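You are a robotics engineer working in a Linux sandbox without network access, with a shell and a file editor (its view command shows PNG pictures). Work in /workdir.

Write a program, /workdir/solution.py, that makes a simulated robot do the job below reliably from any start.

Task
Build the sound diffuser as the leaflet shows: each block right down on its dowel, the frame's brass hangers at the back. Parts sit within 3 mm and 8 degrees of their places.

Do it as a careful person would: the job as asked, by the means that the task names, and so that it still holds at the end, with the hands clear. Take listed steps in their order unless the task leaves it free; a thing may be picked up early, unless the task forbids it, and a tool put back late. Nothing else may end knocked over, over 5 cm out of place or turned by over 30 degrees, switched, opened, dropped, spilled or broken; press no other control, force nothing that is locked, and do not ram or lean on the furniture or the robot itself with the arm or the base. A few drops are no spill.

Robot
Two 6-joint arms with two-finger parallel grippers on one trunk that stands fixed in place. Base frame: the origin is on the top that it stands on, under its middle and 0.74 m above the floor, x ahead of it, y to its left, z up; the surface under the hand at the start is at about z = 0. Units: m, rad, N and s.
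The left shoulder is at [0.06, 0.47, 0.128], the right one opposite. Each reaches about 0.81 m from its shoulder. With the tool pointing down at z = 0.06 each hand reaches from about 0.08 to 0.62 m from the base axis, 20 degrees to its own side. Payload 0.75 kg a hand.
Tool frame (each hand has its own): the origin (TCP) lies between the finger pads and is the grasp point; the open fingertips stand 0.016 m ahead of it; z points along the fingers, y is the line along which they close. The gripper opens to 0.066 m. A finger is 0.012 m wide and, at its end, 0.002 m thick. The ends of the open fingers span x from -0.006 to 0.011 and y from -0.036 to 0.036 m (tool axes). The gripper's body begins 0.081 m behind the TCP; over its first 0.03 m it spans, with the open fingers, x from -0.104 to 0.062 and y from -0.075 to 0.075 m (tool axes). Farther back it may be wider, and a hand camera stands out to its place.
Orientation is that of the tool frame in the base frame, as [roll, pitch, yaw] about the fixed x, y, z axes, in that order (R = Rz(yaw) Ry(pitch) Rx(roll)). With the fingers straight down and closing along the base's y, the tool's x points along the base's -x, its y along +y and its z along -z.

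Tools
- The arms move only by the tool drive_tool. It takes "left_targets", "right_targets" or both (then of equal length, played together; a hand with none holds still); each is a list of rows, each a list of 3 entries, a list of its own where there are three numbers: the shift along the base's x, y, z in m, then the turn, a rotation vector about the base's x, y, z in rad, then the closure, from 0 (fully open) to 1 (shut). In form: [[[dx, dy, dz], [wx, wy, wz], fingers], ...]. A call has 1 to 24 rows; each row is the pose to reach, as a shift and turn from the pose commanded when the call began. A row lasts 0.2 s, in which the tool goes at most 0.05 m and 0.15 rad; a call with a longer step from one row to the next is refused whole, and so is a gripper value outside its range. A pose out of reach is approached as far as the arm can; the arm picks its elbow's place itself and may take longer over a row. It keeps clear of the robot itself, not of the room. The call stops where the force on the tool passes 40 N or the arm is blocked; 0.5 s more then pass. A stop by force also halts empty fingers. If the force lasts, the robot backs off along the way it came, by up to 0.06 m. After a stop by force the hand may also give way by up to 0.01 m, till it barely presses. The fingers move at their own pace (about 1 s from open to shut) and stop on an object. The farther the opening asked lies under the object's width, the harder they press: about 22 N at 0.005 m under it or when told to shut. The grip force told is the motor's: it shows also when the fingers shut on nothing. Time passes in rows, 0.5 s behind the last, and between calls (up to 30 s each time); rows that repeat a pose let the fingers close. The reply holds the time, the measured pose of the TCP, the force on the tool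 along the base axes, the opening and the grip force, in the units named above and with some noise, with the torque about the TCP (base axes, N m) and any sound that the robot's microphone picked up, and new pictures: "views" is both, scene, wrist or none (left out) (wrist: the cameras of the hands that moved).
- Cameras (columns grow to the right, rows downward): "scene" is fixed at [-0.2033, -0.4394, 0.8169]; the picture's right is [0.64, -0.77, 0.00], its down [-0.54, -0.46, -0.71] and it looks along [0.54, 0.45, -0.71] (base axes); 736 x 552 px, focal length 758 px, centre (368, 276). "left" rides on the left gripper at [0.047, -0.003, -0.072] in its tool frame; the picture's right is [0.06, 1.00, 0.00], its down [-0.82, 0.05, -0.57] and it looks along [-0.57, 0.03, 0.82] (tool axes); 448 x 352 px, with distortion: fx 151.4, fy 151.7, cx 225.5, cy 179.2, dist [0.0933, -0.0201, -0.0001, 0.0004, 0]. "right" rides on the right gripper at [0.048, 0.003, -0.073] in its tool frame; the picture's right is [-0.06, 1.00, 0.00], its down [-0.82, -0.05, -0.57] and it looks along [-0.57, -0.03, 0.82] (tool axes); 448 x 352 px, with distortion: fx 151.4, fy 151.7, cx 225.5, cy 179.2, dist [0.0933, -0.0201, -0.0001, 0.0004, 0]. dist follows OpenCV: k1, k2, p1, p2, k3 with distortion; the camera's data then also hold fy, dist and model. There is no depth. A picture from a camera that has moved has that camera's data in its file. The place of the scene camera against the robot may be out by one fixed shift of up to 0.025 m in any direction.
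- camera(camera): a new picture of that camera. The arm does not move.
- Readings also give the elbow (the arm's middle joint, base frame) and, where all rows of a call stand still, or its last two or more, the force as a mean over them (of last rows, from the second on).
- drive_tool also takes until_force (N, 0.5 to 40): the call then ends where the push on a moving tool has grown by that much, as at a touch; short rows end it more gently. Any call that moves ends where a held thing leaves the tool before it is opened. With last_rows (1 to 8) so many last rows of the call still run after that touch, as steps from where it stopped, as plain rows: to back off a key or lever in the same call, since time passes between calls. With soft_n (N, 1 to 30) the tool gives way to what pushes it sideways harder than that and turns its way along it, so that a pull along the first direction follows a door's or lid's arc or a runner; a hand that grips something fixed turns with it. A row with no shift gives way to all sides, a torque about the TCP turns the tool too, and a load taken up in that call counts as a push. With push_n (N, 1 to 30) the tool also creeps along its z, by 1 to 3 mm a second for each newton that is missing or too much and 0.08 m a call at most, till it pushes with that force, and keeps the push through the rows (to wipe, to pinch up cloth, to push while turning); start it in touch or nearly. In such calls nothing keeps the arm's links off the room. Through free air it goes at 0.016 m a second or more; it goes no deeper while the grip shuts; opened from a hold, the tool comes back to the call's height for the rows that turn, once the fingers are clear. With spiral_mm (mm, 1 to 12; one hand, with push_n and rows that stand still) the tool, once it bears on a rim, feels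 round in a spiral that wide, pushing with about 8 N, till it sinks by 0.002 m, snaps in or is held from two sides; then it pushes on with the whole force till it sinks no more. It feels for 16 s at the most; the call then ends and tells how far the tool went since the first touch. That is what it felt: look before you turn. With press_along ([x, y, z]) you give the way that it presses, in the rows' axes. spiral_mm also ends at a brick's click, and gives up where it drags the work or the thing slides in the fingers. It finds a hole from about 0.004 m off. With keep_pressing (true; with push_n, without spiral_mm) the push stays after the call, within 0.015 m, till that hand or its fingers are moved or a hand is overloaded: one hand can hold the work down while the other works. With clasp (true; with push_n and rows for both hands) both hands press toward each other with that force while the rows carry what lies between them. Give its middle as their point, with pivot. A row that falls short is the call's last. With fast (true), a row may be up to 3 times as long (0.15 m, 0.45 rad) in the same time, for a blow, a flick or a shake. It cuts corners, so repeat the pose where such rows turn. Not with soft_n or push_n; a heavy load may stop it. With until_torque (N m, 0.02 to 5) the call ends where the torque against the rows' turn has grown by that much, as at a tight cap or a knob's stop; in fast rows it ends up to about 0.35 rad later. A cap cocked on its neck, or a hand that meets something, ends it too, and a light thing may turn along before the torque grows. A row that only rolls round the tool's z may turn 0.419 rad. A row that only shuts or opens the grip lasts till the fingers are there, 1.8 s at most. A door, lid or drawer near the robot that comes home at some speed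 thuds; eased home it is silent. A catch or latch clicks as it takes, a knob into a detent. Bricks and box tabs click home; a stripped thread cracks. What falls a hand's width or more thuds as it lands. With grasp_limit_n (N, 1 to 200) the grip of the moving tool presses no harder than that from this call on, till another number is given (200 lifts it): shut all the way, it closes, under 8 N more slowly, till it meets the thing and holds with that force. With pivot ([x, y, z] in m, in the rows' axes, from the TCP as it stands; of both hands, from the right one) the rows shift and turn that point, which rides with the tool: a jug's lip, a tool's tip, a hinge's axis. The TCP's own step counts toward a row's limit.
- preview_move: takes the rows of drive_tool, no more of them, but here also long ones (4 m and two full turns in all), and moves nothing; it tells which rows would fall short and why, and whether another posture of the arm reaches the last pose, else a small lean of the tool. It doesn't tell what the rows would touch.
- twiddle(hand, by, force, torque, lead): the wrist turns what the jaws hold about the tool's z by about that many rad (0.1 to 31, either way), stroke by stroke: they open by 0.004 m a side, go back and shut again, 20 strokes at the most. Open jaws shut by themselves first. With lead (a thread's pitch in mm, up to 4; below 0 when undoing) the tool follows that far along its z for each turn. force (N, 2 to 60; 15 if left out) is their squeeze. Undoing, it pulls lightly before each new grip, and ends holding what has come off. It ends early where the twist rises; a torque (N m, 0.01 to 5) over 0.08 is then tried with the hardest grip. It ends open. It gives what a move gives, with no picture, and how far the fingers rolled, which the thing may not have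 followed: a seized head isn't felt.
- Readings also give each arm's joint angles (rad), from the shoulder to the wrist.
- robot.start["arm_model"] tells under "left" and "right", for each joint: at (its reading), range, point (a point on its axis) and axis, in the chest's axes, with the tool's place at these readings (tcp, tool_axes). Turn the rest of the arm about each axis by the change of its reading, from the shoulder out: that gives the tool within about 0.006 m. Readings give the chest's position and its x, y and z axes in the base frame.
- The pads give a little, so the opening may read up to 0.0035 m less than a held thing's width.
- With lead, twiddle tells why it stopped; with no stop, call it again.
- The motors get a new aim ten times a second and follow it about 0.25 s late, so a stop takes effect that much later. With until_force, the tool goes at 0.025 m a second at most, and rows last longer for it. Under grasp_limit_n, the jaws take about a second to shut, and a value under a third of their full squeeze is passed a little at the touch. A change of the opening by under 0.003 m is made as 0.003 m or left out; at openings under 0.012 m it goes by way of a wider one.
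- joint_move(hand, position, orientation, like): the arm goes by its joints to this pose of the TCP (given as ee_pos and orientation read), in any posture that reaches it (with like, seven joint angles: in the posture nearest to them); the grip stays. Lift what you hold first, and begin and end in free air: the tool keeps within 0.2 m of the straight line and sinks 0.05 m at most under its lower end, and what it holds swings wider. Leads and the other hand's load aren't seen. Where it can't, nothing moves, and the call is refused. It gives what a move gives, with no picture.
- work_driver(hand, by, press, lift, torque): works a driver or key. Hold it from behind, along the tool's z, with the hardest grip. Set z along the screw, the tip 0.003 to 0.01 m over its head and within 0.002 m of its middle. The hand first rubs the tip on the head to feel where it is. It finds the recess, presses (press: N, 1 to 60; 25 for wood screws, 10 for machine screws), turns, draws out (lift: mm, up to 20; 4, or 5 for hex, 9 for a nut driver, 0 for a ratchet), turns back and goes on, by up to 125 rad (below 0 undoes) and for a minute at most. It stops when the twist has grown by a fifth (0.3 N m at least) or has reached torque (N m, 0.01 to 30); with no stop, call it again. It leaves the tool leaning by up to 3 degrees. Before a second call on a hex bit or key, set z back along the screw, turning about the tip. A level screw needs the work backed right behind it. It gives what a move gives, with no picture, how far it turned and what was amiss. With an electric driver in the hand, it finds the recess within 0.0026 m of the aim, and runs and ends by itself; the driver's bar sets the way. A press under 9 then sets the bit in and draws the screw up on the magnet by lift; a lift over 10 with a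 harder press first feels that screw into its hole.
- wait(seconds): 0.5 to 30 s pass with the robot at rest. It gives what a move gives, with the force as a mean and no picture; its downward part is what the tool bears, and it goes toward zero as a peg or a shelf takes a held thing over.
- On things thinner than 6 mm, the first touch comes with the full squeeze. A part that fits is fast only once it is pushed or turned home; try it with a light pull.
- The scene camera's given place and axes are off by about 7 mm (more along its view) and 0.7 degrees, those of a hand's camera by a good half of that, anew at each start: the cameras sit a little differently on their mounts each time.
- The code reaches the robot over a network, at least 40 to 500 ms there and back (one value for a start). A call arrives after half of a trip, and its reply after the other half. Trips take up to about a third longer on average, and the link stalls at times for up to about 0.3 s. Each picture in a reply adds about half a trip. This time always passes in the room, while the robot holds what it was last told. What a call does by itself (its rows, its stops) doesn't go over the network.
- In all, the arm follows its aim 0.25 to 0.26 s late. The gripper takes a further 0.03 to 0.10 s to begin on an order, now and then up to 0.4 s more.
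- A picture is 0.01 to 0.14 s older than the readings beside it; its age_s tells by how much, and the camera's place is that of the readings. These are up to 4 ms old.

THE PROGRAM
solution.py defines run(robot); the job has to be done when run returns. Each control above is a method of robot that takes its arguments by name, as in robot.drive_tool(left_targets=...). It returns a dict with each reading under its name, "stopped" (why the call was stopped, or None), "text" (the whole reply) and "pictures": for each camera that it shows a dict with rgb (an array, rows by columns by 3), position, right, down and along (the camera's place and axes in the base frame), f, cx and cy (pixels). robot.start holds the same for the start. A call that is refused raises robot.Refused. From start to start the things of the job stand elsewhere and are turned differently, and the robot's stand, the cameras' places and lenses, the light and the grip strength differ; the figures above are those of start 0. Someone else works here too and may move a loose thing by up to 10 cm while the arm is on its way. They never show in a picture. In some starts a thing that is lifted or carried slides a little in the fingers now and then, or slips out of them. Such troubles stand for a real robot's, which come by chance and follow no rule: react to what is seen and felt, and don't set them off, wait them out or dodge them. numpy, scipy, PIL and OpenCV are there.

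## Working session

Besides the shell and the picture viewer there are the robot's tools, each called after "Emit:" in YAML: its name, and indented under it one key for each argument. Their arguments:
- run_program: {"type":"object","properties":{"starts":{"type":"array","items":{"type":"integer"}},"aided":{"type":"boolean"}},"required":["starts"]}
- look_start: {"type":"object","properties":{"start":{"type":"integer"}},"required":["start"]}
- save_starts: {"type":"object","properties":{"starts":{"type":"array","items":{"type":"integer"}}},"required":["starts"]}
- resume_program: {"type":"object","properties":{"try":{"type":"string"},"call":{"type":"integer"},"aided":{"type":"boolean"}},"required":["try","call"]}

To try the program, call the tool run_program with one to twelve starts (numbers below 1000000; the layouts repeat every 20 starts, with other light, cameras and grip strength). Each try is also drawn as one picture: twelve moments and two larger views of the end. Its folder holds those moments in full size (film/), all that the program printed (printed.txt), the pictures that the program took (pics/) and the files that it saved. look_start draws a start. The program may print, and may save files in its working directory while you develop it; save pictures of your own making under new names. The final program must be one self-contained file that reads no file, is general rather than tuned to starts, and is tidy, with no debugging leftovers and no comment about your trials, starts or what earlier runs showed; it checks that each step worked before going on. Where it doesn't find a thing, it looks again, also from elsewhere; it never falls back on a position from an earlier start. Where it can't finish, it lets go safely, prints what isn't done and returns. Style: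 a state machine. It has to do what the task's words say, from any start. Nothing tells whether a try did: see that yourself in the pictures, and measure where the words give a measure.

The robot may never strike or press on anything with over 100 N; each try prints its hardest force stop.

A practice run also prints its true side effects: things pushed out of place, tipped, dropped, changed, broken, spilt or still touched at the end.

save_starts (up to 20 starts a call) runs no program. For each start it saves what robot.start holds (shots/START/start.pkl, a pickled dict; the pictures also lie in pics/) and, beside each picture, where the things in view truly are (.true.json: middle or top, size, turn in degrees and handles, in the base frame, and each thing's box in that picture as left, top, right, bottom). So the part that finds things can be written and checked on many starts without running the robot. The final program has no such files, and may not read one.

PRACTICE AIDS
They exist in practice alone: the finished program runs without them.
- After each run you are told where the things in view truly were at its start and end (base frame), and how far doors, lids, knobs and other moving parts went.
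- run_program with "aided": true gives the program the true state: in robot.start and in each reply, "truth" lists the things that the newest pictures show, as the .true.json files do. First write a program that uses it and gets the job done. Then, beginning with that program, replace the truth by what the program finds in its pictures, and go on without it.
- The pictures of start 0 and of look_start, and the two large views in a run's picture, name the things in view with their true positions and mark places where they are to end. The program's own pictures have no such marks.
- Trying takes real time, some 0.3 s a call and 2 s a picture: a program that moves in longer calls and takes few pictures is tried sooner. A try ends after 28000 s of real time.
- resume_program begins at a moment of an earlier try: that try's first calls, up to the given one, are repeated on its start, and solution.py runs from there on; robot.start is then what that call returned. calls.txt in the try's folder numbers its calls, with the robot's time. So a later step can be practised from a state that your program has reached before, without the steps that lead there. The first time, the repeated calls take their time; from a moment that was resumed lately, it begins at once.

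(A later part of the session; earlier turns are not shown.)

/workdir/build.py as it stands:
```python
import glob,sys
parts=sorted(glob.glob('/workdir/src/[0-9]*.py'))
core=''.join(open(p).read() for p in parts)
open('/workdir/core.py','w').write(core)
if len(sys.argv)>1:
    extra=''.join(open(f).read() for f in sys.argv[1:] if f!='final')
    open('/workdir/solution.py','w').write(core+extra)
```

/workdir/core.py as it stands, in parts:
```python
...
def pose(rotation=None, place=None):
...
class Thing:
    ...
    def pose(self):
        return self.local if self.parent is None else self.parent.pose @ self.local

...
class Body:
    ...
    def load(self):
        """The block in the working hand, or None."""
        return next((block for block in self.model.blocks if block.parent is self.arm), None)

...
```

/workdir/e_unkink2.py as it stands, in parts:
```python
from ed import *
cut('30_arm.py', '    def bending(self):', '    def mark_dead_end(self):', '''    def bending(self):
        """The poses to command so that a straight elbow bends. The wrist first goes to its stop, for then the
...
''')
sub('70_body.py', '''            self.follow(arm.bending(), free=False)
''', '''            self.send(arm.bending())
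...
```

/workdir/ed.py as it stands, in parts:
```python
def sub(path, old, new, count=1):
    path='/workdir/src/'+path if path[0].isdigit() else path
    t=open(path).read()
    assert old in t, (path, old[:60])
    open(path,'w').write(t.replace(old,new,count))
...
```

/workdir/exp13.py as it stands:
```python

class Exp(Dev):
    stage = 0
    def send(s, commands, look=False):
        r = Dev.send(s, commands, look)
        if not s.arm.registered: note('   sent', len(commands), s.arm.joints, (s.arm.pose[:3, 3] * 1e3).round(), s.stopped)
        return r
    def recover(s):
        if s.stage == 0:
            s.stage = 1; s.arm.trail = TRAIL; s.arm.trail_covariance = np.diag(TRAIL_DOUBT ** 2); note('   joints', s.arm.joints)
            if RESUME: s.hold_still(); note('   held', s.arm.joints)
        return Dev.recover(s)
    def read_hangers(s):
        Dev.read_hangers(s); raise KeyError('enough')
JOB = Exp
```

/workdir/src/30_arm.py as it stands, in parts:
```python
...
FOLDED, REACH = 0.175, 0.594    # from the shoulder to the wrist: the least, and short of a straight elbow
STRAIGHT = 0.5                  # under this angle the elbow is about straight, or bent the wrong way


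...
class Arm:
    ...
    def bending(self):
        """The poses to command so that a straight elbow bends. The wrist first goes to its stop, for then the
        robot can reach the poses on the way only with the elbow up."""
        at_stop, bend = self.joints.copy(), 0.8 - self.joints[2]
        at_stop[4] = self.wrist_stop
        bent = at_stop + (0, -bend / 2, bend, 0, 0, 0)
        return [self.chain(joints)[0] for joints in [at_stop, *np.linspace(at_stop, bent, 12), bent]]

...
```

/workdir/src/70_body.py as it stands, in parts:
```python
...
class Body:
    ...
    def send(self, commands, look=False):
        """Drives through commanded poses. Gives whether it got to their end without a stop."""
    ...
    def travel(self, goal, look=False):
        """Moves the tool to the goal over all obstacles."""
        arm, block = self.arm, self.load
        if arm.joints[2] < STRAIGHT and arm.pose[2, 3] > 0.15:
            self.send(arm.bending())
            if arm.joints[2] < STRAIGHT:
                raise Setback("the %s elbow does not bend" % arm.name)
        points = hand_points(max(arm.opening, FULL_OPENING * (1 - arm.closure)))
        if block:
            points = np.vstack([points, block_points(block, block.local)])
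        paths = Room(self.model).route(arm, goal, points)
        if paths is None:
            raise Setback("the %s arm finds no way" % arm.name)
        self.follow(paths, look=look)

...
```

```bash
cd /workdir && grep -v WATCH runs/049_start82106/log.txt | head -14 | cut -c1-200;  python3 build.py dev.py exp13.py && python3 -c "import solution"
```

```text
   joints [1.05 0.88 0.03 0.   2.21 1.05]
   held [1.05 0.88 0.03 0.   2.21 1.04]
== recover call 2 t 4 real 2 cpu 0
   sent 2 [1.05 0.88 0.03 0.   2.21 1.04] [315.  28. 257.] None
== survey call 3 t 5 real 3 cpu 0
   sent 14 [1.05 0.53 0.81 0.   2.2  1.04] [268. 107. 242.] None
   sent 6 [ 1.03  0.31  1.1  -0.    1.74  1.03] [288.  90. 245.] None
   5 t10 l at [288  90 245] err [-1.6 0.1 -5.0|0.2 -0.0 -0.1] F [ 3.3 -6.7  2.5] op 66.1
   6 t14 l at [215  17 221] err [-2.9 0.8 0.9|0.1 0.0 0.3] F [-2.4  7.1 -1.9] op 66.1
Traceback (most recent call last):
  File "solution.py", line 2483, in state
    nxt = getattr(Job, name)(s)
  File "solution.py", line 1852, in survey
    self.read_hangers()
```

Emit:
run_program:
  starts: [82106,34]

```text
start 82106: the program ran to its end; ended at 14 s after 7 calls; force stops 0; side effects: none; picture: runs/050_start82106/film.png
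truly, at the start (base frame, m): diffuser frame middle [0.201, 0.014, 0.016], turned -84.0 degrees; extra long block middle [0.294, 0.369, 0.057], turned 80.0 degrees; extra long block middle [0.312, -0.198, 0.057], turned 57.0 degrees; extra long block middle [0.301, 0.283, 0.057], turned -89.0 degrees; long block middle [0.302, -0.27, 0.044], turned -95.0 degrees; long block middle [0.297, 0.212, 0.044], turned -97.0 degrees; extra long block middle [0.301, -0.338, 0.057], turned -92.0 degrees; medium block middle [0.234, 0.353, 0.032], turned -95.0 degrees; long block middle [0.231, -0.2, 0.044], turned -93.0 degrees; long block middle [0.23, 0.283, 0.044], turned -98.0 degrees; medium block middle [0.229, -0.272, 0.032], turned -95.0 degrees; medium block middle [0.229, 0.213, 0.032], turned -88.0 degrees; medium block middle [0.23, -0.34, 0.032], turned -87.0 degrees; medium block middle [0.161, 0.355, 0.032], turned -96.0 degrees; short block middle [0.161, -0.2, 0.019], turned -91.0 degrees; short block middle [0.159, 0.286, 0.019], turned -88.0 degrees
truly, at the end (base frame, m): diffuser frame middle [0.201, 0.014, 0.016], turned -84.0 degrees; extra long block middle [0.294, 0.369, 0.057], turned 80.0 degrees; extra long block middle [0.312, -0.198, 0.057], turned 57.0 degrees; extra long block middle [0.301, 0.283, 0.057], turned -89.0 degrees; long block middle [0.302, -0.27, 0.044], turned -95.0 degrees; long block middle [0.297, 0.212, 0.044], turned -97.0 degrees; extra long block middle [0.301, -0.338, 0.057], turned -92.0 degrees; medium block middle [0.234, 0.353, 0.032], turned -95.0 degrees; long block middle [0.231, -0.2, 0.044], turned -93.0 degrees; long block middle [0.23, 0.283, 0.044], turned -98.0 degrees; medium block middle [0.229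, -0.272, 0.032], turned -95.0 degrees; medium block middle [0.229, 0.213, 0.032], turned -88.0 degrees; medium block middle [0.23, -0.34, 0.032], turned -87.0 degrees; medium block middle [0.161, 0.355, 0.032], turned -96.0 degrees; short block middle [0.161, -0.2, 0.019], turned -91.0 degrees; short block middle [0.159, 0.286, 0.019], turned -88.0 degrees
Setback: the left elbow does not bend
Setback: the left elbow does not bend
Traceback (most recent call last):
  File "solution.py", line 2523, in run
    job.run()
    ~~~~~~~^^
  File "solution.py", line 1833, in run
    state = state()
  File "solution.py", line 2483, in state
    nxt = getattr(Job, name)(s)
  File "solution.py", line 1852, in survey
    self.read_hangers()
    ~~~~~~~~~~~~~~~~~^^
  File "solution.py", line 2543, in read_hangers
    Dev.read_hangers(s); raise KeyError('enough')
                         ^^^^^^^^^^^^^^^^^^^^^^^^
KeyError: 'enough'

seated 0 calls 7

start 34: the program ran to its end; ended at 12 s after 4 calls; force stops 0; side effects: none; picture: runs/050_start34/film.png
truly, at the start (base frame, m): diffuser frame middle [0.28, 0.06, 0.016], turned -90.0 degrees; extra long block middle [0.348, 0.405, 0.057], turned -87.0 degrees; extra long block middle [0.352, -0.142, 0.057], turned -99.0 degrees; extra long block middle [0.35, 0.336, 0.057], turned -85.0 degrees; long block middle [0.35, -0.211, 0.044], turned -99.0 degrees; long block middle [0.351, 0.265, 0.044], turned -92.0 degrees; extra long block middle [0.346, -0.28, 0.057], turned -95.0 degrees; medium block middle [0.277, 0.401, 0.032], turned -91.0 degrees; long block middle [0.283, -0.137, 0.044], turned -96.0 degrees; long block middle [0.279, 0.33, 0.044], turned -94.0 degrees; medium block middle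 [0.277, -0.209, 0.032], turned -99.0 degrees; medium block middle [0.283, 0.261, 0.032], turned -84.0 degrees; medium block middle [0.275, -0.278, 0.032], turned -90.0 degrees; medium block middle [0.205, 0.397, 0.032], turned -92.0 degrees; short block middle [0.214, -0.134, 0.019], turned -95.0 degrees; short block middle [0.208, 0.329, 0.019], turned -84.0 degrees
truly, at the end (base frame, m): diffuser frame middle [0.28, 0.06, 0.016], turned -90.0 degrees; extra long block middle [0.348, 0.405, 0.057], turned -87.0 degrees; extra long block middle [0.352, -0.142, 0.057], turned -99.0 degrees; extra long block middle [0.35, 0.336, 0.057], turned -85.0 degrees; long block middle [0.35, -0.211, 0.044], turned -99.0 degrees; long block middle [0.351, 0.265, 0.044], turned -92.0 degrees; extra long block middle [0.346, -0.28, 0.057], turned -95.0 degrees; medium block middle [0.277, 0.401, 0.032], turned -91.0 degrees; long block middle [0.283, -0.137, 0.044], turned -96.0 degrees; long block middle [0.279, 0.33, 0.044], turned -94.0 degrees; medium block middle [0.277, -0.209, 0.032], turned -99.0 degrees; medium block middle [0.283, 0.261, 0.032], turned -84.0 degrees; medium block middle [0.275, -0.278, 0.032], turned -90.0 degrees; medium block middle [0.205, 0.397, 0.032], turned -92.0 degrees; short block middle [0.214, -0.134, 0.019], turned -95.0 degrees; short block middle [0.208, 0.329, 0.019], turned -84.0 degrees
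Traceback (most recent call last):
  File "solution.py", line 2523, in run
    job.run()
    ~~~~~~~^^
  File "solution.py", line 1833, in run
    state = state()
  File "solution.py", line 2483, in state
    nxt = getattr(Job, name)(s)
  File "solution.py", line 1852, in survey
    self.read_hangers()
    ~~~~~~~~~~~~~~~~~^^
  File "solution.py", line 2543, in read_hangers
    Dev.read_hangers(s); raise KeyError('enough')
                         ^^^^^^^^^^^^^^^^^^^^^^^^
KeyError: 'enough'

seated 0 calls 4
```

```bash
cd /workdir && for r in 82106 34; do echo "#### $r"; grep -v WATCH runs/050_start$r/log.txt | head -19 | cut -c1-200; done; python3 - <<'EOF'
import pickle, numpy as np
np.set_printoptions(suppress=True, linewidth=200, precision=4)
c=pickle.load(open('/workdir/runs/050_start82106/calls.pkl','rb'))
for i in (1,2,3):
    n,k,r=c[i]
    for row in k['left_targets']: print(np.array(row[0]),np.array(row[1]))
    print([l for l in r['text'].split('\n') if not l.startswith(('right','chest'))])
EOF
```

```text
#### 82106
== survey call 0 t 0 real 0 cpu 0
   STOPPED 1 out of reach
   sent 14 [1.13 0.8  0.4  0.   2.18 1.12] [269.  29. 210.] out of reach
   SETBACK survey the left elbow does not bend
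   joints [1.13 0.8  0.4  0.   2.18 1.12]
== recover call 1 t 2 real 1 cpu 0
   sent 2 [1.13 0.8  0.4  0.   2.18 1.12] [269.  29. 210.] None
== survey call 2 t 3 real 2 cpu 0
   STOPPED 3 out of reach
   sent 14 [1.13 0.77 0.49 0.   2.19 1.12] [264.  39. 204.] out of reach
   SETBACK survey the left elbow does not bend
== recover call 3 t 5 real 3 cpu 0
   sent 2 [1.13 0.77 0.49 0.   2.19 1.12] [264.  39. 204.] None
== survey call 4 t 6 real 4 cpu 0
   STOPPED 5 out of reach
   sent 14 [1.13 0.76 0.54 0.   2.19 1.12] [261.  45. 198.] out of reach
   sent 6 [ 1.02  0.3   1.08 -0.    1.75  1.02] [290.  93. 255.] None
   6 t10 l at [290  93 255] err [-0.2 2.6 4.7|-0.5 -0.5 0.0] F [ 4.3 -6.5  3.7] op 66.1 J [ 1.02  0.3   1.08 -0.    1.75  1.02]
   7 t13 l at [221  20 219] err [1.0 0.8 -1.0|-0.0 0.2 0.0] F [-1.4  5.1 -1.6] op 66.1
#### 34
== survey call 0 t 0 real 0 cpu 0
   sent 5 [ 0.24 -0.47  1.95  0.    1.66  0.24] [ 270. -419.  249.] None
   1 t2 r at [ 270 -419  249] err [-0.2 1.3 -0.5|0.1 0.1 0.1] F [3.3 1.4 0.9] op 65.9
   sent 14 [ 0.99  0.59  0.81 -0.    2.19  0.98] [295. 115. 213.] None
   sent 7 [1.03 0.3  1.08 0.   1.75 1.02] [289.  92. 256.] None
   3 t8 l at [289  92 256] err [-1.3 1.6 5.9|-0.9 -0.4 -0.1] F [ 3.8 -6.9  2.9] op 65.9
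   4 t12 l at [295  60 220] err [-0.5 1.3 -0.0|0.0 -0.1 -0.1] F [-3.6  5.3 -2.4] op 65.9
Traceback (most recent call last):
  File "solution.py", line 2483, in state
    nxt = getattr(Job, name)(s)
  File "solution.py", line 1852, in survey
    self.read_hangers()
    ~~~~~~~~~~~~~~~~~^^
  File "solution.py", line 2543, in read_hangers
    Dev.read_hangers(s); raise KeyError('enough')
                         ^^^^^^^^^^^^^^^^^^^^^^^^
KeyError: 'enough'

Traceback (most recent call last):
[-0.0104  0.022   0.0018] [ 0.1224  0.0595 -0.0056]
[-0.0104  0.022   0.0018] [ 0.1224  0.0595 -0.0056]
[-0.0129  0.0271  0.0027] [ 0.1472  0.0714 -0.0055]
[-0.0155  0.0326  0.0035] [ 0.172   0.0833 -0.0055]
[-0.0183  0.0384  0.0042] [ 0.1968  0.0952 -0.0055]
[-0.0212  0.0446  0.0049] [ 0.2217  0.1071 -0.0055]
[-0.0243  0.0511  0.0055] [ 0.2465  0.119  -0.0055]
[-0.0275  0.0579  0.006 ] [ 0.2713  0.1309 -0.0055]
[-0.0309  0.065   0.0064] [ 0.2961  0.1427 -0.0054]
[-0.0345  0.0725  0.0068] [ 0.3209  0.1546 -0.0054]
[-0.0382  0.0803  0.0071] [ 0.3457  0.1665 -0.0054]
[-0.042   0.0883  0.0073] [ 0.3705  0.1784 -0.0054]
[-0.046   0.0967  0.0075] [ 0.3954  0.1903 -0.0054]
[-0.046   0.0967  0.0075] [ 0.3954  0.1903 -0.0054]
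['time_s: 1.9', 'left_ee_pos: [0.269, 0.0288, 0.2098]', 'left_orientation: [2.925, -0.108, 3.141]', 'left_contact_force: [4.5, -9.5, 2.9]', 'left_torque: [0.12, 0.08, 0.0]', 'left_opening: 0.0661', 'left_grasp_force: 0.0', 'left_joint angles: [1.127, 0.798, 0.0, 0.401, 0.003, 2.183, 1.117]', 'left_elbow: [0.1698, 0.2382, 0.295]', 'left hand out of reach, approached as far as the arm can: row 6 (row 6: joint 5 at its end (1 is at the shoulder); short by 0.005 m and 0.035 rad)', "left joints allow a turn about the tool's z of: [4.189, -1.92]"]
[0. 0. 0.] [0. 0. 0.]
[0. 0. 0.] [0. 0. 0.]
['time_s: 3.0', 'left_ee_pos: [0.269, 0.0289, 0.21]', 'left_orientation: [2.925, -0.108, 3.141]', 'left_contact_force: [3.9, -9.9, 2.1]', 'left_mean force: [4.74, -9.45, 2.45]', 'left_torque: [0.1, 0.06, -0.01]', 'left_opening: 0.0661', 'left_grasp_force: 0.0', 'left_joint angles: [1.127, 0.798, 0.0, 0.403, 0.003, 2.183, 1.117]', 'left_elbow: [0.1701, 0.2391, 0.2951]', "left joints allow a turn about the tool's z of: [4.189, -1.92]"]
[-0.0003  0.0008 -0.0059] [ 0.0364  0.0172 -0.    ]
[-0.0003  0.0008 -0.0059] [ 0.0364  0.0172 -0.    ]
[-0.0023  0.005  -0.0054] [ 0.0527  0.025  -0.    ]
[-0.0044  0.0093 -0.005 ] [ 0.069   0.0328 -0.    ]
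[-0.0065  0.0137 -0.0045] [ 0.0854  0.0405 -0.    ]
[-0.0087  0.0183 -0.0041] [ 0.1017  0.0483 -0.    ]
[-0.0109  0.0231 -0.0038] [ 0.118   0.0561 -0.    ]
[-0.0132  0.0279 -0.0034] [ 0.1343  0.0638 -0.    ]
[-0.0156  0.0329 -0.0031] [ 0.1507  0.0716 -0.    ]
[-0.018   0.0381 -0.0028] [ 0.167   0.0794 -0.    ]
[-0.0206  0.0433 -0.0026] [ 0.1833  0.0871 -0.    ]
[-0.0231  0.0487 -0.0023] [ 0.1996  0.0949 -0.    ]
[-0.0257  0.0543 -0.0021] [ 0.216   0.1027 -0.    ]
[-0.0257  0.0543 -0.0021] [ 0.216   0.1027 -0.    ]
['time_s: 4.8', 'left_ee_pos: [0.2643, 0.0392, 0.2037]', 'left_orientation: [2.864, -0.134, -3.135]', 'left_contact_force: [2.4, -4.1, -1.1]', 'left_torque: [-0.12, -0.11, 0.0]', 'left_opening: 0.0661', 'left_grasp_force: 0.2', 'left_joint angles: [1.127, 0.771, 0.0, 0.487, 0.003, 2.192, 1.117]', 'left_elbow: [0.168, 0.2431, 0.302]', 'left hand out of reach, approached as far as the arm can: row 5 (row 5: joint 5 at its end (1 is at the shoulder); short by 0.003 m and 0.035 rad)', "left joints allow a turn about the tool's z of: [4.189, -1.92]"]
```

```bash
cd /workdir && cat > e_unkink3.py <<'EOF'
from ed import *
sub('30_arm.py', '''STRAIGHT = 0.5                  # under this angle the elbow is about straight, or bent the wrong way
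''', '''STRAIGHT = 0.2                  # the reading of a straight elbow; under it, the elbow is bent the wrong way
''')
sub('70_body.py', '''        if arm.joints[2] < STRAIGHT and arm.pose[2, 3] > 0.15:
            self.send(arm.bending())
            if arm.joints[2] < STRAIGHT:
''', '''        if arm.joints[2] < STRAIGHT + 0.3 and arm.pose[2, 3] > 0.15:
            self.send(arm.bending())
            if arm.joints[2] < STRAIGHT + 0.1:
''')
sub('30_arm.py', '''at_stop, bend = self.joints.copy(), 0.8 - self.joints[2]''', '''at_stop, bend = self.joints.copy(), STRAIGHT + 0.6 - self.joints[2]''')
EOF
python3 e_unkink3.py && python3 build.py dev.py cfg0.py && python3 -c "import solution" && rm -rf src_v9 && cp -r src src_v9 && diff -r src_v8 src_v9
```

```text
diff -r src_v8/30_arm.py src_v9/30_arm.py
13a14
> STRAIGHT = 0.2                  # the reading of a straight elbow; under it, the elbow is bent the wrong way
34a36
>         self.wrist_stop = model["range"][JOINTS[4]][1]
133a136,143
> 
>     def bending(self):
>         """The poses to command so that a straight elbow bends. The wrist first goes to its stop, for then the
>         robot can reach the poses on the way only with the elbow up."""
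>         at_stop, bend = self.joints.copy(), STRAIGHT + 0.6 - self.joints[2]
>         at_stop[4] = self.wrist_stop
>         bent = at_stop + (0, -bend / 2, bend, 0, 0, 0)
>         return [self.chain(joints)[0] for joints in [at_stop, *np.linspace(at_stop, bent, 12), bent]]
diff -r src_v8/70_body.py src_v9/70_body.py
77d76
<             arm.learn_trail()
78a78
>                 self.hold_still()
79a80,89
>             arm.learn_trail()
> 
>     def hold_still(self):
>         """Has the robot give up its command and hold the arm where it is."""
>         arm = self.arm
>         tool = arm.command_for(arm.joints)
>         self.take_in(self.robot.joint_move(
>             hand=arm.name, position=tool[:3, 3].tolist(), like=np.insert(arm.joints, 2, 0).tolist(),
>             orientation=Rotation.from_matrix(tool[:3, :3]).as_euler("xyz").tolist()))
>         arm.halted()
90a101,104
>         if arm.joints[2] < STRAIGHT + 0.3 and arm.pose[2, 3] > 0.15:
>             self.send(arm.bending())
>             if arm.joints[2] < STRAIGHT + 0.1:
>                 raise Setback("the %s elbow does not bend" % arm.name)
```

Emit:
run_program:
  starts: [82106,83014,83116,83213,83306,83417,83503,83604,83712,83809,83910,84001]
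  aided: true

```text
start 82106: the program ran to its end; ended at 771 s after 326 calls; force stops 0; side effects: none; picture: runs/051_start82106/film.png
truly, at the start (base frame, m): diffuser frame middle [0.201, 0.014, 0.016], turned -84.0 degrees; extra long block middle [0.294, 0.369, 0.057], turned 80.0 degrees; extra long block middle [0.312, -0.198, 0.057], turned 57.0 degrees; extra long block middle [0.301, 0.283, 0.057], turned -89.0 degrees; long block middle [0.302, -0.27, 0.044], turned -95.0 degrees; long block middle [0.297, 0.212, 0.044], turned -97.0 degrees; extra long block middle [0.301, -0.338, 0.057], turned -92.0 degrees; medium block middle [0.234, 0.353, 0.032], turned -95.0 degrees; long block middle [0.231, -0.2, 0.044], turned -93.0 degrees; long block middle [0.23, 0.283, 0.044], turned -98.0 degrees; medium block middle [0.229, -0.272, 0.032], turned -95.0 degrees; medium block middle [0.229, 0.213, 0.032], turned -88.0 degrees; medium block middle [0.23, -0.34, 0.032], turned -87.0 degrees; medium block middle [0.161, 0.355, 0.032], turned -96.0 degrees; short block middle [0.161, -0.2, 0.019], turned -91.0 degrees; short block middle [0.159, 0.286, 0.019], turned -88.0 degrees
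truly, at the end (base frame, m): diffuser frame middle [0.202, 0.015, 0.016], turned -84.0 degrees; extra long block middle [0.218, 0.115, 0.068], turned 6.0 degrees; extra long block middle [0.187, 0.033, 0.068], turned 96.0 degrees; extra long block middle [0.143, 0.068, 0.068], turned 96.0 degrees; long block middle [0.151, -0.01, 0.055], turned -84.0 degrees; long block middle [0.226, 0.037, 0.055], turned -84.0 degrees; extra long block middle [0.233, -0.041, 0.068], turned 6.0 degrees; medium block middle [0.191, -0.007, 0.043], turned -174.0 degrees; long block middle [0.199, -0.084, 0.055], turned -83.0 degrees; long block middle [0.183, 0.072, 0.055], turned -84.0 degrees; medium block middle [0.238, -0.08, 0.043], turned -84.0 degrees; medium block middle [0.222, 0.076, 0.043], turned -84.0 degrees; medium block middle [0.156, -0.05, 0.043], turned 6.0 degrees; medium block middle [0.14, 0.107, 0.043], turned 6.0 degrees; short block middle [0.195, -0.045, 0.03], turned 6.0 degrees; short block middle [0.147, 0.029, 0.03], turned 96.0 degrees
Setback: the block is not where it seemed to be
The diffuser is built.
seated 18 calls 326

start 83014: the program ran to its end; ended at 675 s after 287 calls; force stops 0; side effects: none; picture: runs/051_start83014/film.png
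truly, at the start (base frame, m): diffuser frame middle [0.28, 0.06, 0.016], turned -90.0 degrees; extra long block middle [0.348, 0.405, 0.057], turned -87.0 degrees; extra long block middle [0.352, -0.142, 0.057], turned -99.0 degrees; extra long block middle [0.35, 0.336, 0.057], turned -85.0 degrees; long block middle [0.35, -0.211, 0.044], turned -99.0 degrees; long block middle [0.351, 0.265, 0.044], turned -92.0 degrees; extra long block middle [0.346, -0.28, 0.057], turned -95.0 degrees; medium block middle [0.277, 0.401, 0.032], turned -91.0 degrees; long block middle [0.283, -0.137, 0.044], turned -96.0 degrees; long block middle [0.279, 0.33, 0.044], turned -94.0 degrees; medium block middle [0.277, -0.209, 0.032], turned -99.0 degrees; medium block middle [0.283, 0.261, 0.032], turned -84.0 degrees; medium block middle [0.275, -0.278, 0.032], turned -90.0 degrees; medium block middle [0.205, 0.397, 0.032], turned -92.0 degrees; short block middle [0.214, -0.134, 0.019], turned -95.0 degrees; short block middle [0.208, 0.329, 0.019], turned -84.0 degrees
truly, at the end (base frame, m): diffuser frame middle [0.28, 0.06, 0.016], turned -90.0 degrees; extra long block middle [0.306, 0.158, 0.068], turned -179.0 degrees; extra long block middle [0.267, 0.08, 0.068], turned -90.0 degrees; extra long block middle [0.228, 0.119, 0.068], turned -90.0 degrees; long block middle [0.228, 0.041, 0.055], turned -90.0 degrees; long block middle [0.307, 0.079, 0.055], turned -90.0 degrees; extra long block middle [0.306, 0.001, 0.068], turned 0.0 degrees; medium block middle [0.306, 0.119, 0.043], turned -180.0 degrees; long block middle [0.267, -0.038, 0.055], turned -90.0 degrees; long block middle [0.267, 0.119, 0.055], turned -90.0 degrees; medium block middle [0.228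, 0.001, 0.043], turned -90.0 degrees; medium block middle [0.267, 0.04, 0.043], turned -180.0 degrees; medium block middle [0.307, -0.038, 0.043], turned 0.0 degrees; medium block middle [0.228, 0.158, 0.043], turned -90.0 degrees; short block middle [0.307, 0.041, 0.03], turned 0.0 degrees; short block middle [0.267, 0.158, 0.03], turned 180.0 degrees
The diffuser is built.
seated 18 calls 287

start 83116: the program ran to its end; ended at 688 s after 297 calls; force stops 0; side effects: none; picture: runs/051_start83116/film.png
truly, at the start (base frame, m): diffuser frame middle [0.261, 0.051, 0.016], turned -85.0 degrees; extra long block middle [0.334, 0.396, 0.057], turned -88.0 degrees; extra long block middle [0.349, -0.151, 0.057], turned -95.0 degrees; extra long block middle [0.335, 0.327, 0.057], turned -86.0 degrees; long block middle [0.352, -0.22, 0.044], turned -95.0 degrees; long block middle [0.335, 0.256, 0.044], turned -94.0 degrees; extra long block middle [0.34, -0.283, 0.057], turned -52.0 degrees; medium block middle [0.264, 0.393, 0.032], turned -92.0 degrees; long block middle [0.273, -0.139, 0.044], turned 14.0 degrees; long block middle [0.264, 0.322, 0.044], turned -95.0 degrees; medium block middle [0.279, -0.222, 0.032], turned -95.0 degrees; medium block middle [0.257, 0.241, 0.032], turned -129.0 degrees; medium block middle [0.28, -0.29, 0.032], turned -87.0 degrees; medium block middle [0.191, 0.39, 0.032], turned -93.0 degrees; short block middle [0.211, -0.15, 0.019], turned -91.0 degrees; short block middle [0.193, 0.322, 0.019], turned -85.0 degrees
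truly, at the end (base frame, m): diffuser frame middle [0.261, 0.051, 0.016], turned -85.0 degrees; extra long block middle [0.279, 0.151, 0.068], turned -174.0 degrees; extra long block middle [0.247, 0.07, 0.068], turned -85.0 degrees; extra long block middle [0.204, 0.105, 0.068], turned -85.0 degrees; long block middle [0.211, 0.027, 0.055], turned -84.0 degrees; long block middle [0.286, 0.073, 0.055], turned -85.0 degrees; extra long block middle [0.293, -0.005, 0.068], turned 5.0 degrees; medium block middle [0.251, 0.03, 0.043], turned -175.0 degrees; long block middle [0.258, -0.047, 0.055], turned 6.0 degrees; long block middle [0.243, 0.109, 0.055], turned -84.0 degrees; medium block middle [0.297, -0.044, 0.043], turned 5.0 degrees; medium block middle [0.282, 0.112, 0.043], turned 96.0 degrees; medium block middle [0.215, -0.012, 0.043], turned 6.0 degrees; medium block middle [0.201, 0.144, 0.043], turned -85.0 degrees; short block middle [0.29, 0.034, 0.03], turned 5.0 degrees; short block middle [0.24, 0.148, 0.03], turned -175.0 degrees
The diffuser is built.
seated 18 calls 297

start 83213: the program ran to its end; ended at 746 s after 324 calls; force stops 0; side effects: none; picture: runs/051_start83213/film.png
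truly, at the start (base frame, m): diffuser frame middle [0.26, 0.127, 0.016], turned -100.0 degrees; extra long block middle [0.348, 0.478, 0.057], turned -89.0 degrees; extra long block middle [0.347, -0.079, 0.057], turned -94.0 degrees; extra long block middle [0.347, 0.409, 0.057], turned -88.0 degrees; long block middle [0.351, -0.149, 0.044], turned -94.0 degrees; long block middle [0.345, 0.337, 0.044], turned -95.0 degrees; extra long block middle [0.352, -0.217, 0.057], turned -90.0 degrees; medium block middle [0.278, 0.477, 0.032], turned -93.0 degrees; long block middle [0.278, -0.08, 0.044], turned -91.0 degrees; long block middle [0.276, 0.406, 0.044], turned -96.0 degrees; medium block middle [0.278, -0.152, 0.032], turned -94.0 degrees; medium block middle [0.277, 0.336, 0.032], turned -87.0 degrees; medium block middle [0.281, -0.221, 0.032], turned -85.0 degrees; medium block middle [0.205, 0.476, 0.032], turned -94.0 degrees; short block middle [0.208, -0.083, 0.019], turned -90.0 degrees; short block middle [0.205, 0.408, 0.019], turned -86.0 degrees
truly, at the end (base frame, m): diffuser frame middle [0.261, 0.126, 0.016], turned -100.0 degrees; extra long block middle [0.22, 0.194, 0.068], turned -102.0 degrees; extra long block middle [0.276, 0.064, 0.068], turned -100.0 degrees; extra long block middle [0.304, 0.218, 0.068], turned -101.0 degrees; long block middle [0.206, 0.117, 0.055], turned -100.0 degrees; long block middle [0.29, 0.141, 0.055], turned 80.0 degrees; extra long block middle [0.251, 0.148, 0.068], turned 170.0 degrees; medium block middle [0.245, 0.109, 0.043], turned 169.0 degrees; long block middle [0.23, 0.032, 0.055], turned -100.0 degrees; long block middle [0.259, 0.187, 0.055], turned -101.0 degrees; medium block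 middle [0.268, 0.025, 0.043], turned -100.0 degrees; medium block middle [0.297, 0.18, 0.043], turned -100.0 degrees; medium block middle [0.198, 0.078, 0.043], turned -10.0 degrees; medium block middle [0.227, 0.232, 0.043], turned -101.0 degrees; short block middle [0.192, 0.04, 0.03], turned -10.0 degrees; short block middle [0.266, 0.225, 0.03], turned 170.0 degrees
The diffuser is built.
seated 18 calls 324

start 83306: the program ran to its end; ended at 771 s after 317 calls; force stops 0; side effects: none; picture: runs/051_start83306/film.png
truly, at the start (base frame, m): diffuser frame middle [0.201, 0.014, 0.016], turned -84.0 degrees; extra long block middle [0.294, 0.369, 0.057], turned 80.0 degrees; extra long block middle [0.312, -0.198, 0.057], turned 57.0 degrees; extra long block middle [0.301, 0.283, 0.057], turned -89.0 degrees; long block middle [0.302, -0.27, 0.044], turned -95.0 degrees; long block middle [0.297, 0.212, 0.044], turned -97.0 degrees; extra long block middle [0.301, -0.338, 0.057], turned -92.0 degrees; medium block middle [0.234, 0.353, 0.032], turned -95.0 degrees; long block middle [0.231, -0.2, 0.044], turned -93.0 degrees; long block middle [0.23, 0.283, 0.044], turned -98.0 degrees; medium block middle [0.229, -0.272, 0.032], turned -95.0 degrees; medium block middle [0.229, 0.213, 0.032], turned -88.0 degrees; medium block middle [0.23, -0.34, 0.032], turned -87.0 degrees; medium block middle [0.161, 0.355, 0.032], turned -96.0 degrees; short block middle [0.161, -0.2, 0.019], turned -91.0 degrees; short block middle [0.159, 0.286, 0.019], turned -88.0 degrees
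truly, at the end (base frame, m): diffuser frame middle [0.201, 0.015, 0.016], turned -84.0 degrees; extra long block middle [0.218, 0.114, 0.068], turned 6.0 degrees; extra long block middle [0.187, 0.033, 0.068], turned 96.0 degrees; extra long block middle [0.144, 0.067, 0.068], turned 97.0 degrees; long block middle [0.151, -0.01, 0.055], turned -84.0 degrees; long block middle [0.226, 0.037, 0.055], turned -84.0 degrees; extra long block middle [0.234, -0.041, 0.068], turned 6.0 degrees; medium block middle [0.19, -0.006, 0.043], turned -174.0 degrees; long block middle [0.199, -0.084, 0.055], turned -84.0 degrees; long block middle [0.182, 0.072, 0.055], turned -84.0 degrees; medium block middle [0.238, -0.081, 0.043], turned -84.0 degrees; medium block middle [0.155, -0.05, 0.043], turned 7.0 degrees; medium block middle [0.14, 0.107, 0.043], turned -84.0 degrees; short block middle [0.194, -0.045, 0.03], turned 6.0 degrees; short block middle [0.148, 0.028, 0.03], turned 96.0 degrees; short block middle [0.23, -0.002, 0.03], turned 96.0 degrees
Setback: the right arm was stopped: stopped in row 1 (right hand): the held thing left the tool; the commanded pose is now the measured one
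The diffuser is built.
seated 18 calls 317

start 83417: the program ran to its end; ended at 766 s after 370 calls; force stops 0; side effects: none; picture: runs/051_start83417/film.png
truly, at the start (base frame, m): diffuser frame middle [0.323, 0.112, 0.016], turned -86.0 degrees; extra long block middle [0.39, 0.456, 0.057], turned -86.0 degrees; extra long block middle [0.399, -0.101, 0.057], turned -95.0 degrees; extra long block middle [0.393, 0.387, 0.057], turned -85.0 degrees; long block middle [0.402, -0.17, 0.044], turned -95.0 degrees; long block middle [0.394, 0.315, 0.044], turned -92.0 degrees; extra long block middle [0.401, -0.238, 0.057], turned -92.0 degrees; medium block middle [0.32, 0.451, 0.032], turned -90.0 degrees; long block middle [0.331, -0.1, 0.044], turned -93.0 degrees; long block middle [0.322, 0.38, 0.044], turned -93.0 degrees; medium block middle [0.329, -0.172, 0.032], turned -95.0 degrees; medium block middle [0.337, 0.3, 0.032], turned 63.0 degrees; medium block middle [0.33, -0.24, 0.032], turned -87.0 degrees; medium block middle [0.247, 0.447, 0.032], turned -92.0 degrees; short block middle [0.261, -0.1, 0.019], turned -91.0 degrees; short block middle [0.251, 0.379, 0.019], turned -83.0 degrees
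truly, at the end (base frame, m): diffuser frame middle [0.323, 0.112, 0.016], turned -86.0 degrees; extra long block middle [0.343, 0.211, 0.068], turned -86.0 degrees; extra long block middle [0.353, 0.055, 0.068], turned -86.0 degrees; extra long block middle [0.267, 0.167, 0.068], turned -86.0 degrees; long block middle [0.272, 0.089, 0.055], turned -86.0 degrees; long block middle [0.348, 0.133, 0.055], turned -86.0 degrees; extra long block middle [0.309, 0.13, 0.068], turned 3.0 degrees; medium block middle [0.345, 0.172, 0.043], turned -176.0 degrees; long block middle [0.317, 0.014, 0.055], turned -86.0 degrees; long block middle [0.306, 0.17, 0.055], turned -87.0 degrees; medium block middle [0.355, 0.015, 0.043], turned 4.0 degrees; medium block middle [0.311, 0.091, 0.043], turned 3.0 degrees; medium block middle [0.274, 0.049, 0.043], turned 4.0 degrees; medium block middle [0.264, 0.206, 0.043], turned -86.0 degrees; short block middle [0.27, 0.128, 0.03], turned 4.0 degrees; short block middle [0.303, 0.208, 0.03], turned -176.0 degrees
Setback: the left arm was stopped: stopped in row 7 (left hand): the held thing left the tool; the commanded pose is now the measured one
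Setback: the left arm was stopped: stopped in row 5 (left hand): the held thing left the tool; the commanded pose is now the measured one
Setback: the left arm was stopped: stopped in row 4 (left hand): the held thing left the tool; the commanded pose is now the measured one
The diffuser is built.
seated 18 calls 370

start 83503: the program ran to its end; ended at 777 s after 331 calls; force stops 0; side effects: none; picture: runs/051_start83503/film.png
truly, at the start (base frame, m): diffuser frame middle [0.327, 0.118, 0.016], turned -82.0 degrees; extra long block middle [0.402, 0.461, 0.057], turned -89.0 degrees; extra long block middle [0.4, -0.105, 0.057], turned -98.0 degrees; extra long block middle [0.401, 0.392, 0.057], turned -87.0 degrees; long block middle [0.399, -0.175, 0.044], turned -98.0 degrees; long block middle [0.399, 0.32, 0.044], turned -95.0 degrees; extra long block middle [0.41, -0.252, 0.057], turned 167.0 degrees; medium block middle [0.331, 0.46, 0.032], turned -93.0 degrees; long block middle [0.332, -0.101, 0.044], turned -95.0 degrees; long block middle [0.33, 0.389, 0.044], turned -96.0 degrees; medium block middle [0.326, -0.173, 0.032], turned -98.0 degrees; medium block middle [0.331, 0.319, 0.032], turned -86.0 degrees; medium block middle [0.324, -0.242, 0.032], turned -90.0 degrees; medium block middle [0.258, 0.458, 0.032], turned -94.0 degrees; short block middle [0.262, -0.098, 0.019], turned -94.0 degrees; short block middle [0.259, 0.39, 0.019], turned -86.0 degrees
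truly, at the end (base frame, m): diffuser frame middle [0.327, 0.118, 0.016], turned -82.0 degrees; extra long block middle [0.266, 0.168, 0.068], turned -83.0 degrees; extra long block middle [0.361, 0.064, 0.068], turned -82.0 degrees; extra long block middle [0.339, 0.219, 0.068], turned -81.0 degrees; long block middle [0.278, 0.091, 0.055], turned -82.0 degrees; long block middle [0.35, 0.141, 0.055], turned -82.0 degrees; extra long block middle [0.311, 0.136, 0.068], turned -81.0 degrees; medium block middle [0.317, 0.097, 0.043], turned -172.0 degrees; long block middle [0.328, 0.02, 0.055], turned -82.0 degrees; long block middle [0.305, 0.175, 0.055], turned -81.0 degrees; medium block middle [0.284, 0.052, 0.043], turned -81.0 degrees; medium block middle [0.344, 0.18, 0.043], turned -172.0 degrees; medium block middle [0.367, 0.025, 0.043], turned 8.0 degrees; medium block middle [0.261, 0.208, 0.043], turned -82.0 degrees; short block middle [0.272, 0.13, 0.03], turned 9.0 degrees; short block middle [0.3, 0.213, 0.03], turned -172.0 degrees
The diffuser is built.
seated 18 calls 331

start 83604: the program ran to its end; ended at 653 s after 309 calls; force stops 0; side effects: none; picture: runs/051_start83604/film.png
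truly, at the start (base frame, m): diffuser frame middle [0.316, 0.09, 0.016], turned -89.0 degrees; extra long block middle [0.386, 0.456, 0.057], turned -84.0 degrees; extra long block middle [0.399, -0.101, 0.057], turned -95.0 degrees; extra long block middle [0.391, 0.387, 0.057], turned -82.0 degrees; long block middle [0.402, -0.17, 0.044], turned -95.0 degrees; long block middle [0.396, 0.316, 0.044], turned -90.0 degrees; extra long block middle [0.401, -0.238, 0.057], turned -92.0 degrees; medium block middle [0.316, 0.449, 0.032], turned -88.0 degrees; long block middle [0.331, -0.1, 0.044], turned -93.0 degrees; long block middle [0.32, 0.378, 0.044], turned -91.0 degrees; medium block middle [0.329, -0.172, 0.032], turned -95.0 degrees; medium block middle [0.327, 0.309, 0.032], turned -81.0 degrees; medium block middle [0.33, -0.24, 0.032], turned -87.0 degrees; medium block middle [0.243, 0.441, 0.032], turned -89.0 degrees; short block middle [0.261, -0.1, 0.019], turned -91.0 degrees; short block middle [0.25, 0.373, 0.019], turned -81.0 degrees
truly, at the end (base frame, m): diffuser frame middle [0.316, 0.09, 0.016], turned -89.0 degrees; extra long block middle [0.341, 0.188, 0.068], turned -89.0 degrees; extra long block middle [0.343, 0.031, 0.068], turned -89.0 degrees; extra long block middle [0.263, 0.147, 0.068], turned -91.0 degrees; long block middle [0.264, 0.07, 0.055], turned -89.0 degrees; long block middle [0.342, 0.109, 0.055], turned -89.0 degrees; extra long block middle [0.302, 0.109, 0.068], turned 0.0 degrees; medium block middle [0.342, 0.148, 0.043], turned -179.0 degrees; long block middle [0.304, -0.008, 0.055], turned -89.0 degrees; long block middle [0.302, 0.148, 0.055], turned -90.0 degrees; medium block middle [0.343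, -0.008, 0.043], turned 1.0 degrees; medium block middle [0.303, 0.07, 0.043], turned -179.0 degrees; medium block middle [0.264, 0.03, 0.043], turned 1.0 degrees; medium block middle [0.262, 0.187, 0.043], turned -89.0 degrees; short block middle [0.343, 0.071, 0.03], turned 1.0 degrees; short block middle [0.302, 0.187, 0.03], turned -179.0 degrees
The diffuser is built.
seated 18 calls 309

start 83712: the program ran to its end; ended at 762 s after 322 calls; force stops 0; side effects: none; picture: runs/051_start83712/film.png
truly, at the start (base frame, m): diffuser frame middle [0.33, 0.06, 0.016], turned -90.0 degrees; extra long block middle [0.394, 0.397, 0.057], turned -88.0 degrees; extra long block middle [0.4, -0.144, 0.057], turned -99.0 degrees; extra long block middle [0.394, 0.328, 0.057], turned -87.0 degrees; long block middle [0.398, -0.213, 0.044], turned -99.0 degrees; long block middle [0.393, 0.257, 0.044], turned -94.0 degrees; extra long block middle [0.392, -0.281, 0.057], turned -96.0 degrees; medium block middle [0.324, 0.395, 0.032], turned -92.0 degrees; long block middle [0.332, -0.138, 0.044], turned -96.0 degrees; long block middle [0.323, 0.325, 0.044], turned -95.0 degrees; medium block middle [0.325, -0.21, 0.032], turned -99.0 degrees; medium block middle [0.325, 0.255, 0.032], turned -86.0 degrees; medium block middle [0.321, -0.279, 0.032], turned -91.0 degrees; medium block middle [0.251, 0.393, 0.032], turned -94.0 degrees; short block middle [0.262, -0.134, 0.019], turned -95.0 degrees; short block middle [0.252, 0.325, 0.019], turned -85.0 degrees
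truly, at the end (base frame, m): diffuser frame middle [0.33, 0.06, 0.016], turned -90.0 degrees; extra long block middle [0.278, 0.119, 0.068], turned -90.0 degrees; extra long block middle [0.317, 0.08, 0.068], turned -90.0 degrees; extra long block middle [0.357, 0.158, 0.068], turned -90.0 degrees; long block middle [0.278, 0.041, 0.055], turned -90.0 degrees; long block middle [0.357, 0.08, 0.055], turned -89.0 degrees; extra long block middle [0.356, 0.001, 0.068], turned 0.0 degrees; medium block middle [0.357, 0.119, 0.043], turned -90.0 degrees; long block middle [0.317, -0.038, 0.055], turned -90.0 degrees; long block middle [0.317, 0.119, 0.055], turned -90.0 degrees; medium block middle [0.278, 0.001, 0.043], turned -89.0 degrees; medium block middle [0.318, 0.04, 0.043], turned -180.0 degrees; medium block middle [0.357, -0.038, 0.043], turned -90.0 degrees; medium block middle [0.278, 0.158, 0.043], turned -90.0 degrees; short block middle [0.357, 0.04, 0.03], turned 0.0 degrees; short block middle [0.318, 0.158, 0.03], turned 180.0 degrees
The diffuser is built.
seated 18 calls 322

start 83809: the program ran to its end; ended at 713 s after 306 calls; force stops 0; side effects: none; picture: runs/051_start83809/film.png
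truly, at the start (base frame, m): diffuser frame middle [0.322, 0.102, 0.016], turned -92.0 degrees; extra long block middle [0.387, 0.463, 0.057], turned -85.0 degrees; extra long block middle [0.399, -0.101, 0.057], turned -95.0 degrees; extra long block middle [0.392, 0.394, 0.057], turned -83.0 degrees; long block middle [0.402, -0.17, 0.044], turned -95.0 degrees; long block middle [0.396, 0.323, 0.044], turned -90.0 degrees; extra long block middle [0.401, -0.238, 0.057], turned -92.0 degrees; medium block middle [0.317, 0.456, 0.032], turned -89.0 degrees; long block middle [0.317, -0.101, 0.044], turned 7.0 degrees; long block middle [0.321, 0.385, 0.044], turned -91.0 degrees; medium block middle [0.329, -0.172, 0.032], turned -95.0 degrees; medium block middle [0.328, 0.316, 0.032], turned -82.0 degrees; medium block middle [0.336, -0.256, 0.032], turned 73.0 degrees; medium block middle [0.245, 0.449, 0.032], turned -90.0 degrees; short block middle [0.261, -0.1, 0.019], turned -91.0 degrees; short block middle [0.25, 0.381, 0.019], turned -82.0 degrees
truly, at the end (base frame, m): diffuser frame middle [0.322, 0.102, 0.016], turned -92.0 degrees; extra long block middle [0.353, 0.199, 0.068], turned -92.0 degrees; extra long block middle [0.31, 0.122, 0.068], turned -92.0 degrees; extra long block middle [0.272, 0.163, 0.068], turned -93.0 degrees; long block middle [0.269, 0.085, 0.055], turned -93.0 degrees; long block middle [0.349, 0.12, 0.055], turned -92.0 degrees; extra long block middle [0.346, 0.042, 0.068], turned -3.0 degrees; medium block middle [0.351, 0.16, 0.043], turned -92.0 degrees; long block middle [0.305, 0.005, 0.055], turned -2.0 degrees; long block middle [0.312, 0.161, 0.055], turned -92.0 degrees; medium block middle [0.344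, 0.003, 0.043], turned 178.0 degrees; medium block middle [0.309, 0.083, 0.043], turned 178.0 degrees; medium block middle [0.268, 0.045, 0.043], turned 178.0 degrees; medium block middle [0.274, 0.202, 0.043], turned -93.0 degrees; short block middle [0.347, 0.082, 0.03], turned -2.0 degrees; short block middle [0.313, 0.201, 0.03], turned 178.0 degrees
The diffuser is built.
seated 18 calls 306

start 83910: the program ran to its end; ended at 731 s after 331 calls; force stops 0; side effects: none; picture: runs/051_start83910/film.png
truly, at the start (base frame, m): diffuser frame middle [0.288, 0.112, 0.016], turned 97.0 degrees; extra long block middle [0.391, 0.461, 0.057], turned -86.0 degrees; extra long block middle [0.392, -0.095, 0.057], turned -94.0 degrees; extra long block middle [0.394, 0.392, 0.057], turned -84.0 degrees; long block middle [0.396, -0.165, 0.044], turned -94.0 degrees; long block middle [0.397, 0.321, 0.044], turned -91.0 degrees; extra long block middle [0.397, -0.233, 0.057], turned -90.0 degrees; medium block middle [0.321, 0.456, 0.032], turned -90.0 degrees; long block middle [0.323, -0.096, 0.044], turned -91.0 degrees; long block middle [0.323, 0.385, 0.044], turned -92.0 degrees; medium block middle [0.323, -0.168, 0.032], turned -94.0 degrees; medium block middle [0.329, 0.316, 0.032], turned -83.0 degrees; medium block middle [0.326, -0.237, 0.032], turned -86.0 degrees; medium block middle [0.248, 0.45, 0.032], turned -91.0 degrees; short block middle [0.254, -0.098, 0.019], turned -90.0 degrees; short block middle [0.252, 0.382, 0.019], turned -83.0 degrees
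truly, at the end (base frame, m): diffuser frame middle [0.314, 0.116, 0.016], turned -90.0 degrees; extra long block middle [0.341, 0.214, 0.068], turned -90.0 degrees; extra long block middle [0.34, 0.058, 0.068], turned -90.0 degrees; extra long block middle [0.262, 0.175, 0.068], turned -90.0 degrees; long block middle [0.262, 0.097, 0.055], turned -90.0 degrees; long block middle [0.34, 0.136, 0.055], turned -90.0 degrees; extra long block middle [0.301, 0.136, 0.068], turned 0.0 degrees; medium block middle [0.341, 0.175, 0.043], turned -90.0 degrees; long block middle [0.3, 0.018, 0.055], turned -90.0 degrees; long block middle [0.301, 0.175, 0.055], turned -90.0 degrees; medium block middle [0.34, 0.018, 0.043], turned 0.0 degrees; medium block middle [0.301, 0.096, 0.043], turned 179.0 degrees; medium block middle [0.261, 0.057, 0.043], turned 0.0 degrees; medium block middle [0.262, 0.215, 0.043], turned -91.0 degrees; short block middle [0.261, 0.019, 0.03], turned 0.0 degrees; short block middle [0.301, 0.214, 0.03], turned 180.0 degrees
The diffuser is built.
seated 18 calls 331

start 84001: the program ran to its end; ended at 701 s after 312 calls; force stops 0; side effects: none; picture: runs/051_start84001/film.png
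truly, at the start (base frame, m): diffuser frame middle [0.313, 0.093, 0.016], turned -88.0 degrees; extra long block middle [0.391, 0.449, 0.057], turned -86.0 degrees; extra long block middle [0.416, -0.098, 0.057], turned 78.0 degrees; extra long block middle [0.393, 0.38, 0.057], turned -85.0 degrees; long block middle [0.402, -0.17, 0.044], turned -95.0 degrees; long block middle [0.395, 0.308, 0.044], turned -92.0 degrees; extra long block middle [0.401, -0.238, 0.057], turned -92.0 degrees; medium block middle [0.32, 0.444, 0.032], turned -90.0 degrees; long block middle [0.331, -0.1, 0.044], turned -93.0 degrees; long block middle [0.322, 0.373, 0.044], turned -93.0 degrees; medium block middle [0.329, -0.172, 0.032], turned -95.0 degrees; medium block middle [0.327, 0.304, 0.032], turned -83.0 degrees; medium block middle [0.33, -0.24, 0.032], turned -87.0 degrees; medium block middle [0.248, 0.439, 0.032], turned -91.0 degrees; short block middle [0.261, -0.1, 0.019], turned -91.0 degrees; short block middle [0.251, 0.371, 0.019], turned -83.0 degrees
truly, at the end (base frame, m): diffuser frame middle [0.313, 0.093, 0.016], turned -88.0 degrees; extra long block middle [0.337, 0.191, 0.068], turned -89.0 degrees; extra long block middle [0.3, 0.112, 0.068], turned 92.0 degrees; extra long block middle [0.26, 0.15, 0.068], turned -88.0 degrees; long block middle [0.262, 0.072, 0.055], turned -88.0 degrees; long block middle [0.339, 0.113, 0.055], turned -88.0 degrees; extra long block middle [0.341, 0.035, 0.068], turned 1.0 degrees; medium block middle [0.338, 0.152, 0.043], turned -179.0 degrees; long block middle [0.303, -0.005, 0.055], turned -178.0 degrees; long block middle [0.299, 0.151, 0.055], turned -89.0 degrees; medium block middle [0.342, -0.005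, 0.043], turned 2.0 degrees; medium block middle [0.301, 0.072, 0.043], turned -178.0 degrees; medium block middle [0.263, 0.032, 0.043], turned 2.0 degrees; medium block middle [0.259, 0.189, 0.043], turned -89.0 degrees; short block middle [0.302, 0.034, 0.03], turned 2.0 degrees; short block middle [0.298, 0.19, 0.03], turned -179.0 degrees
The diffuser is built.
seated 18 calls 312
```

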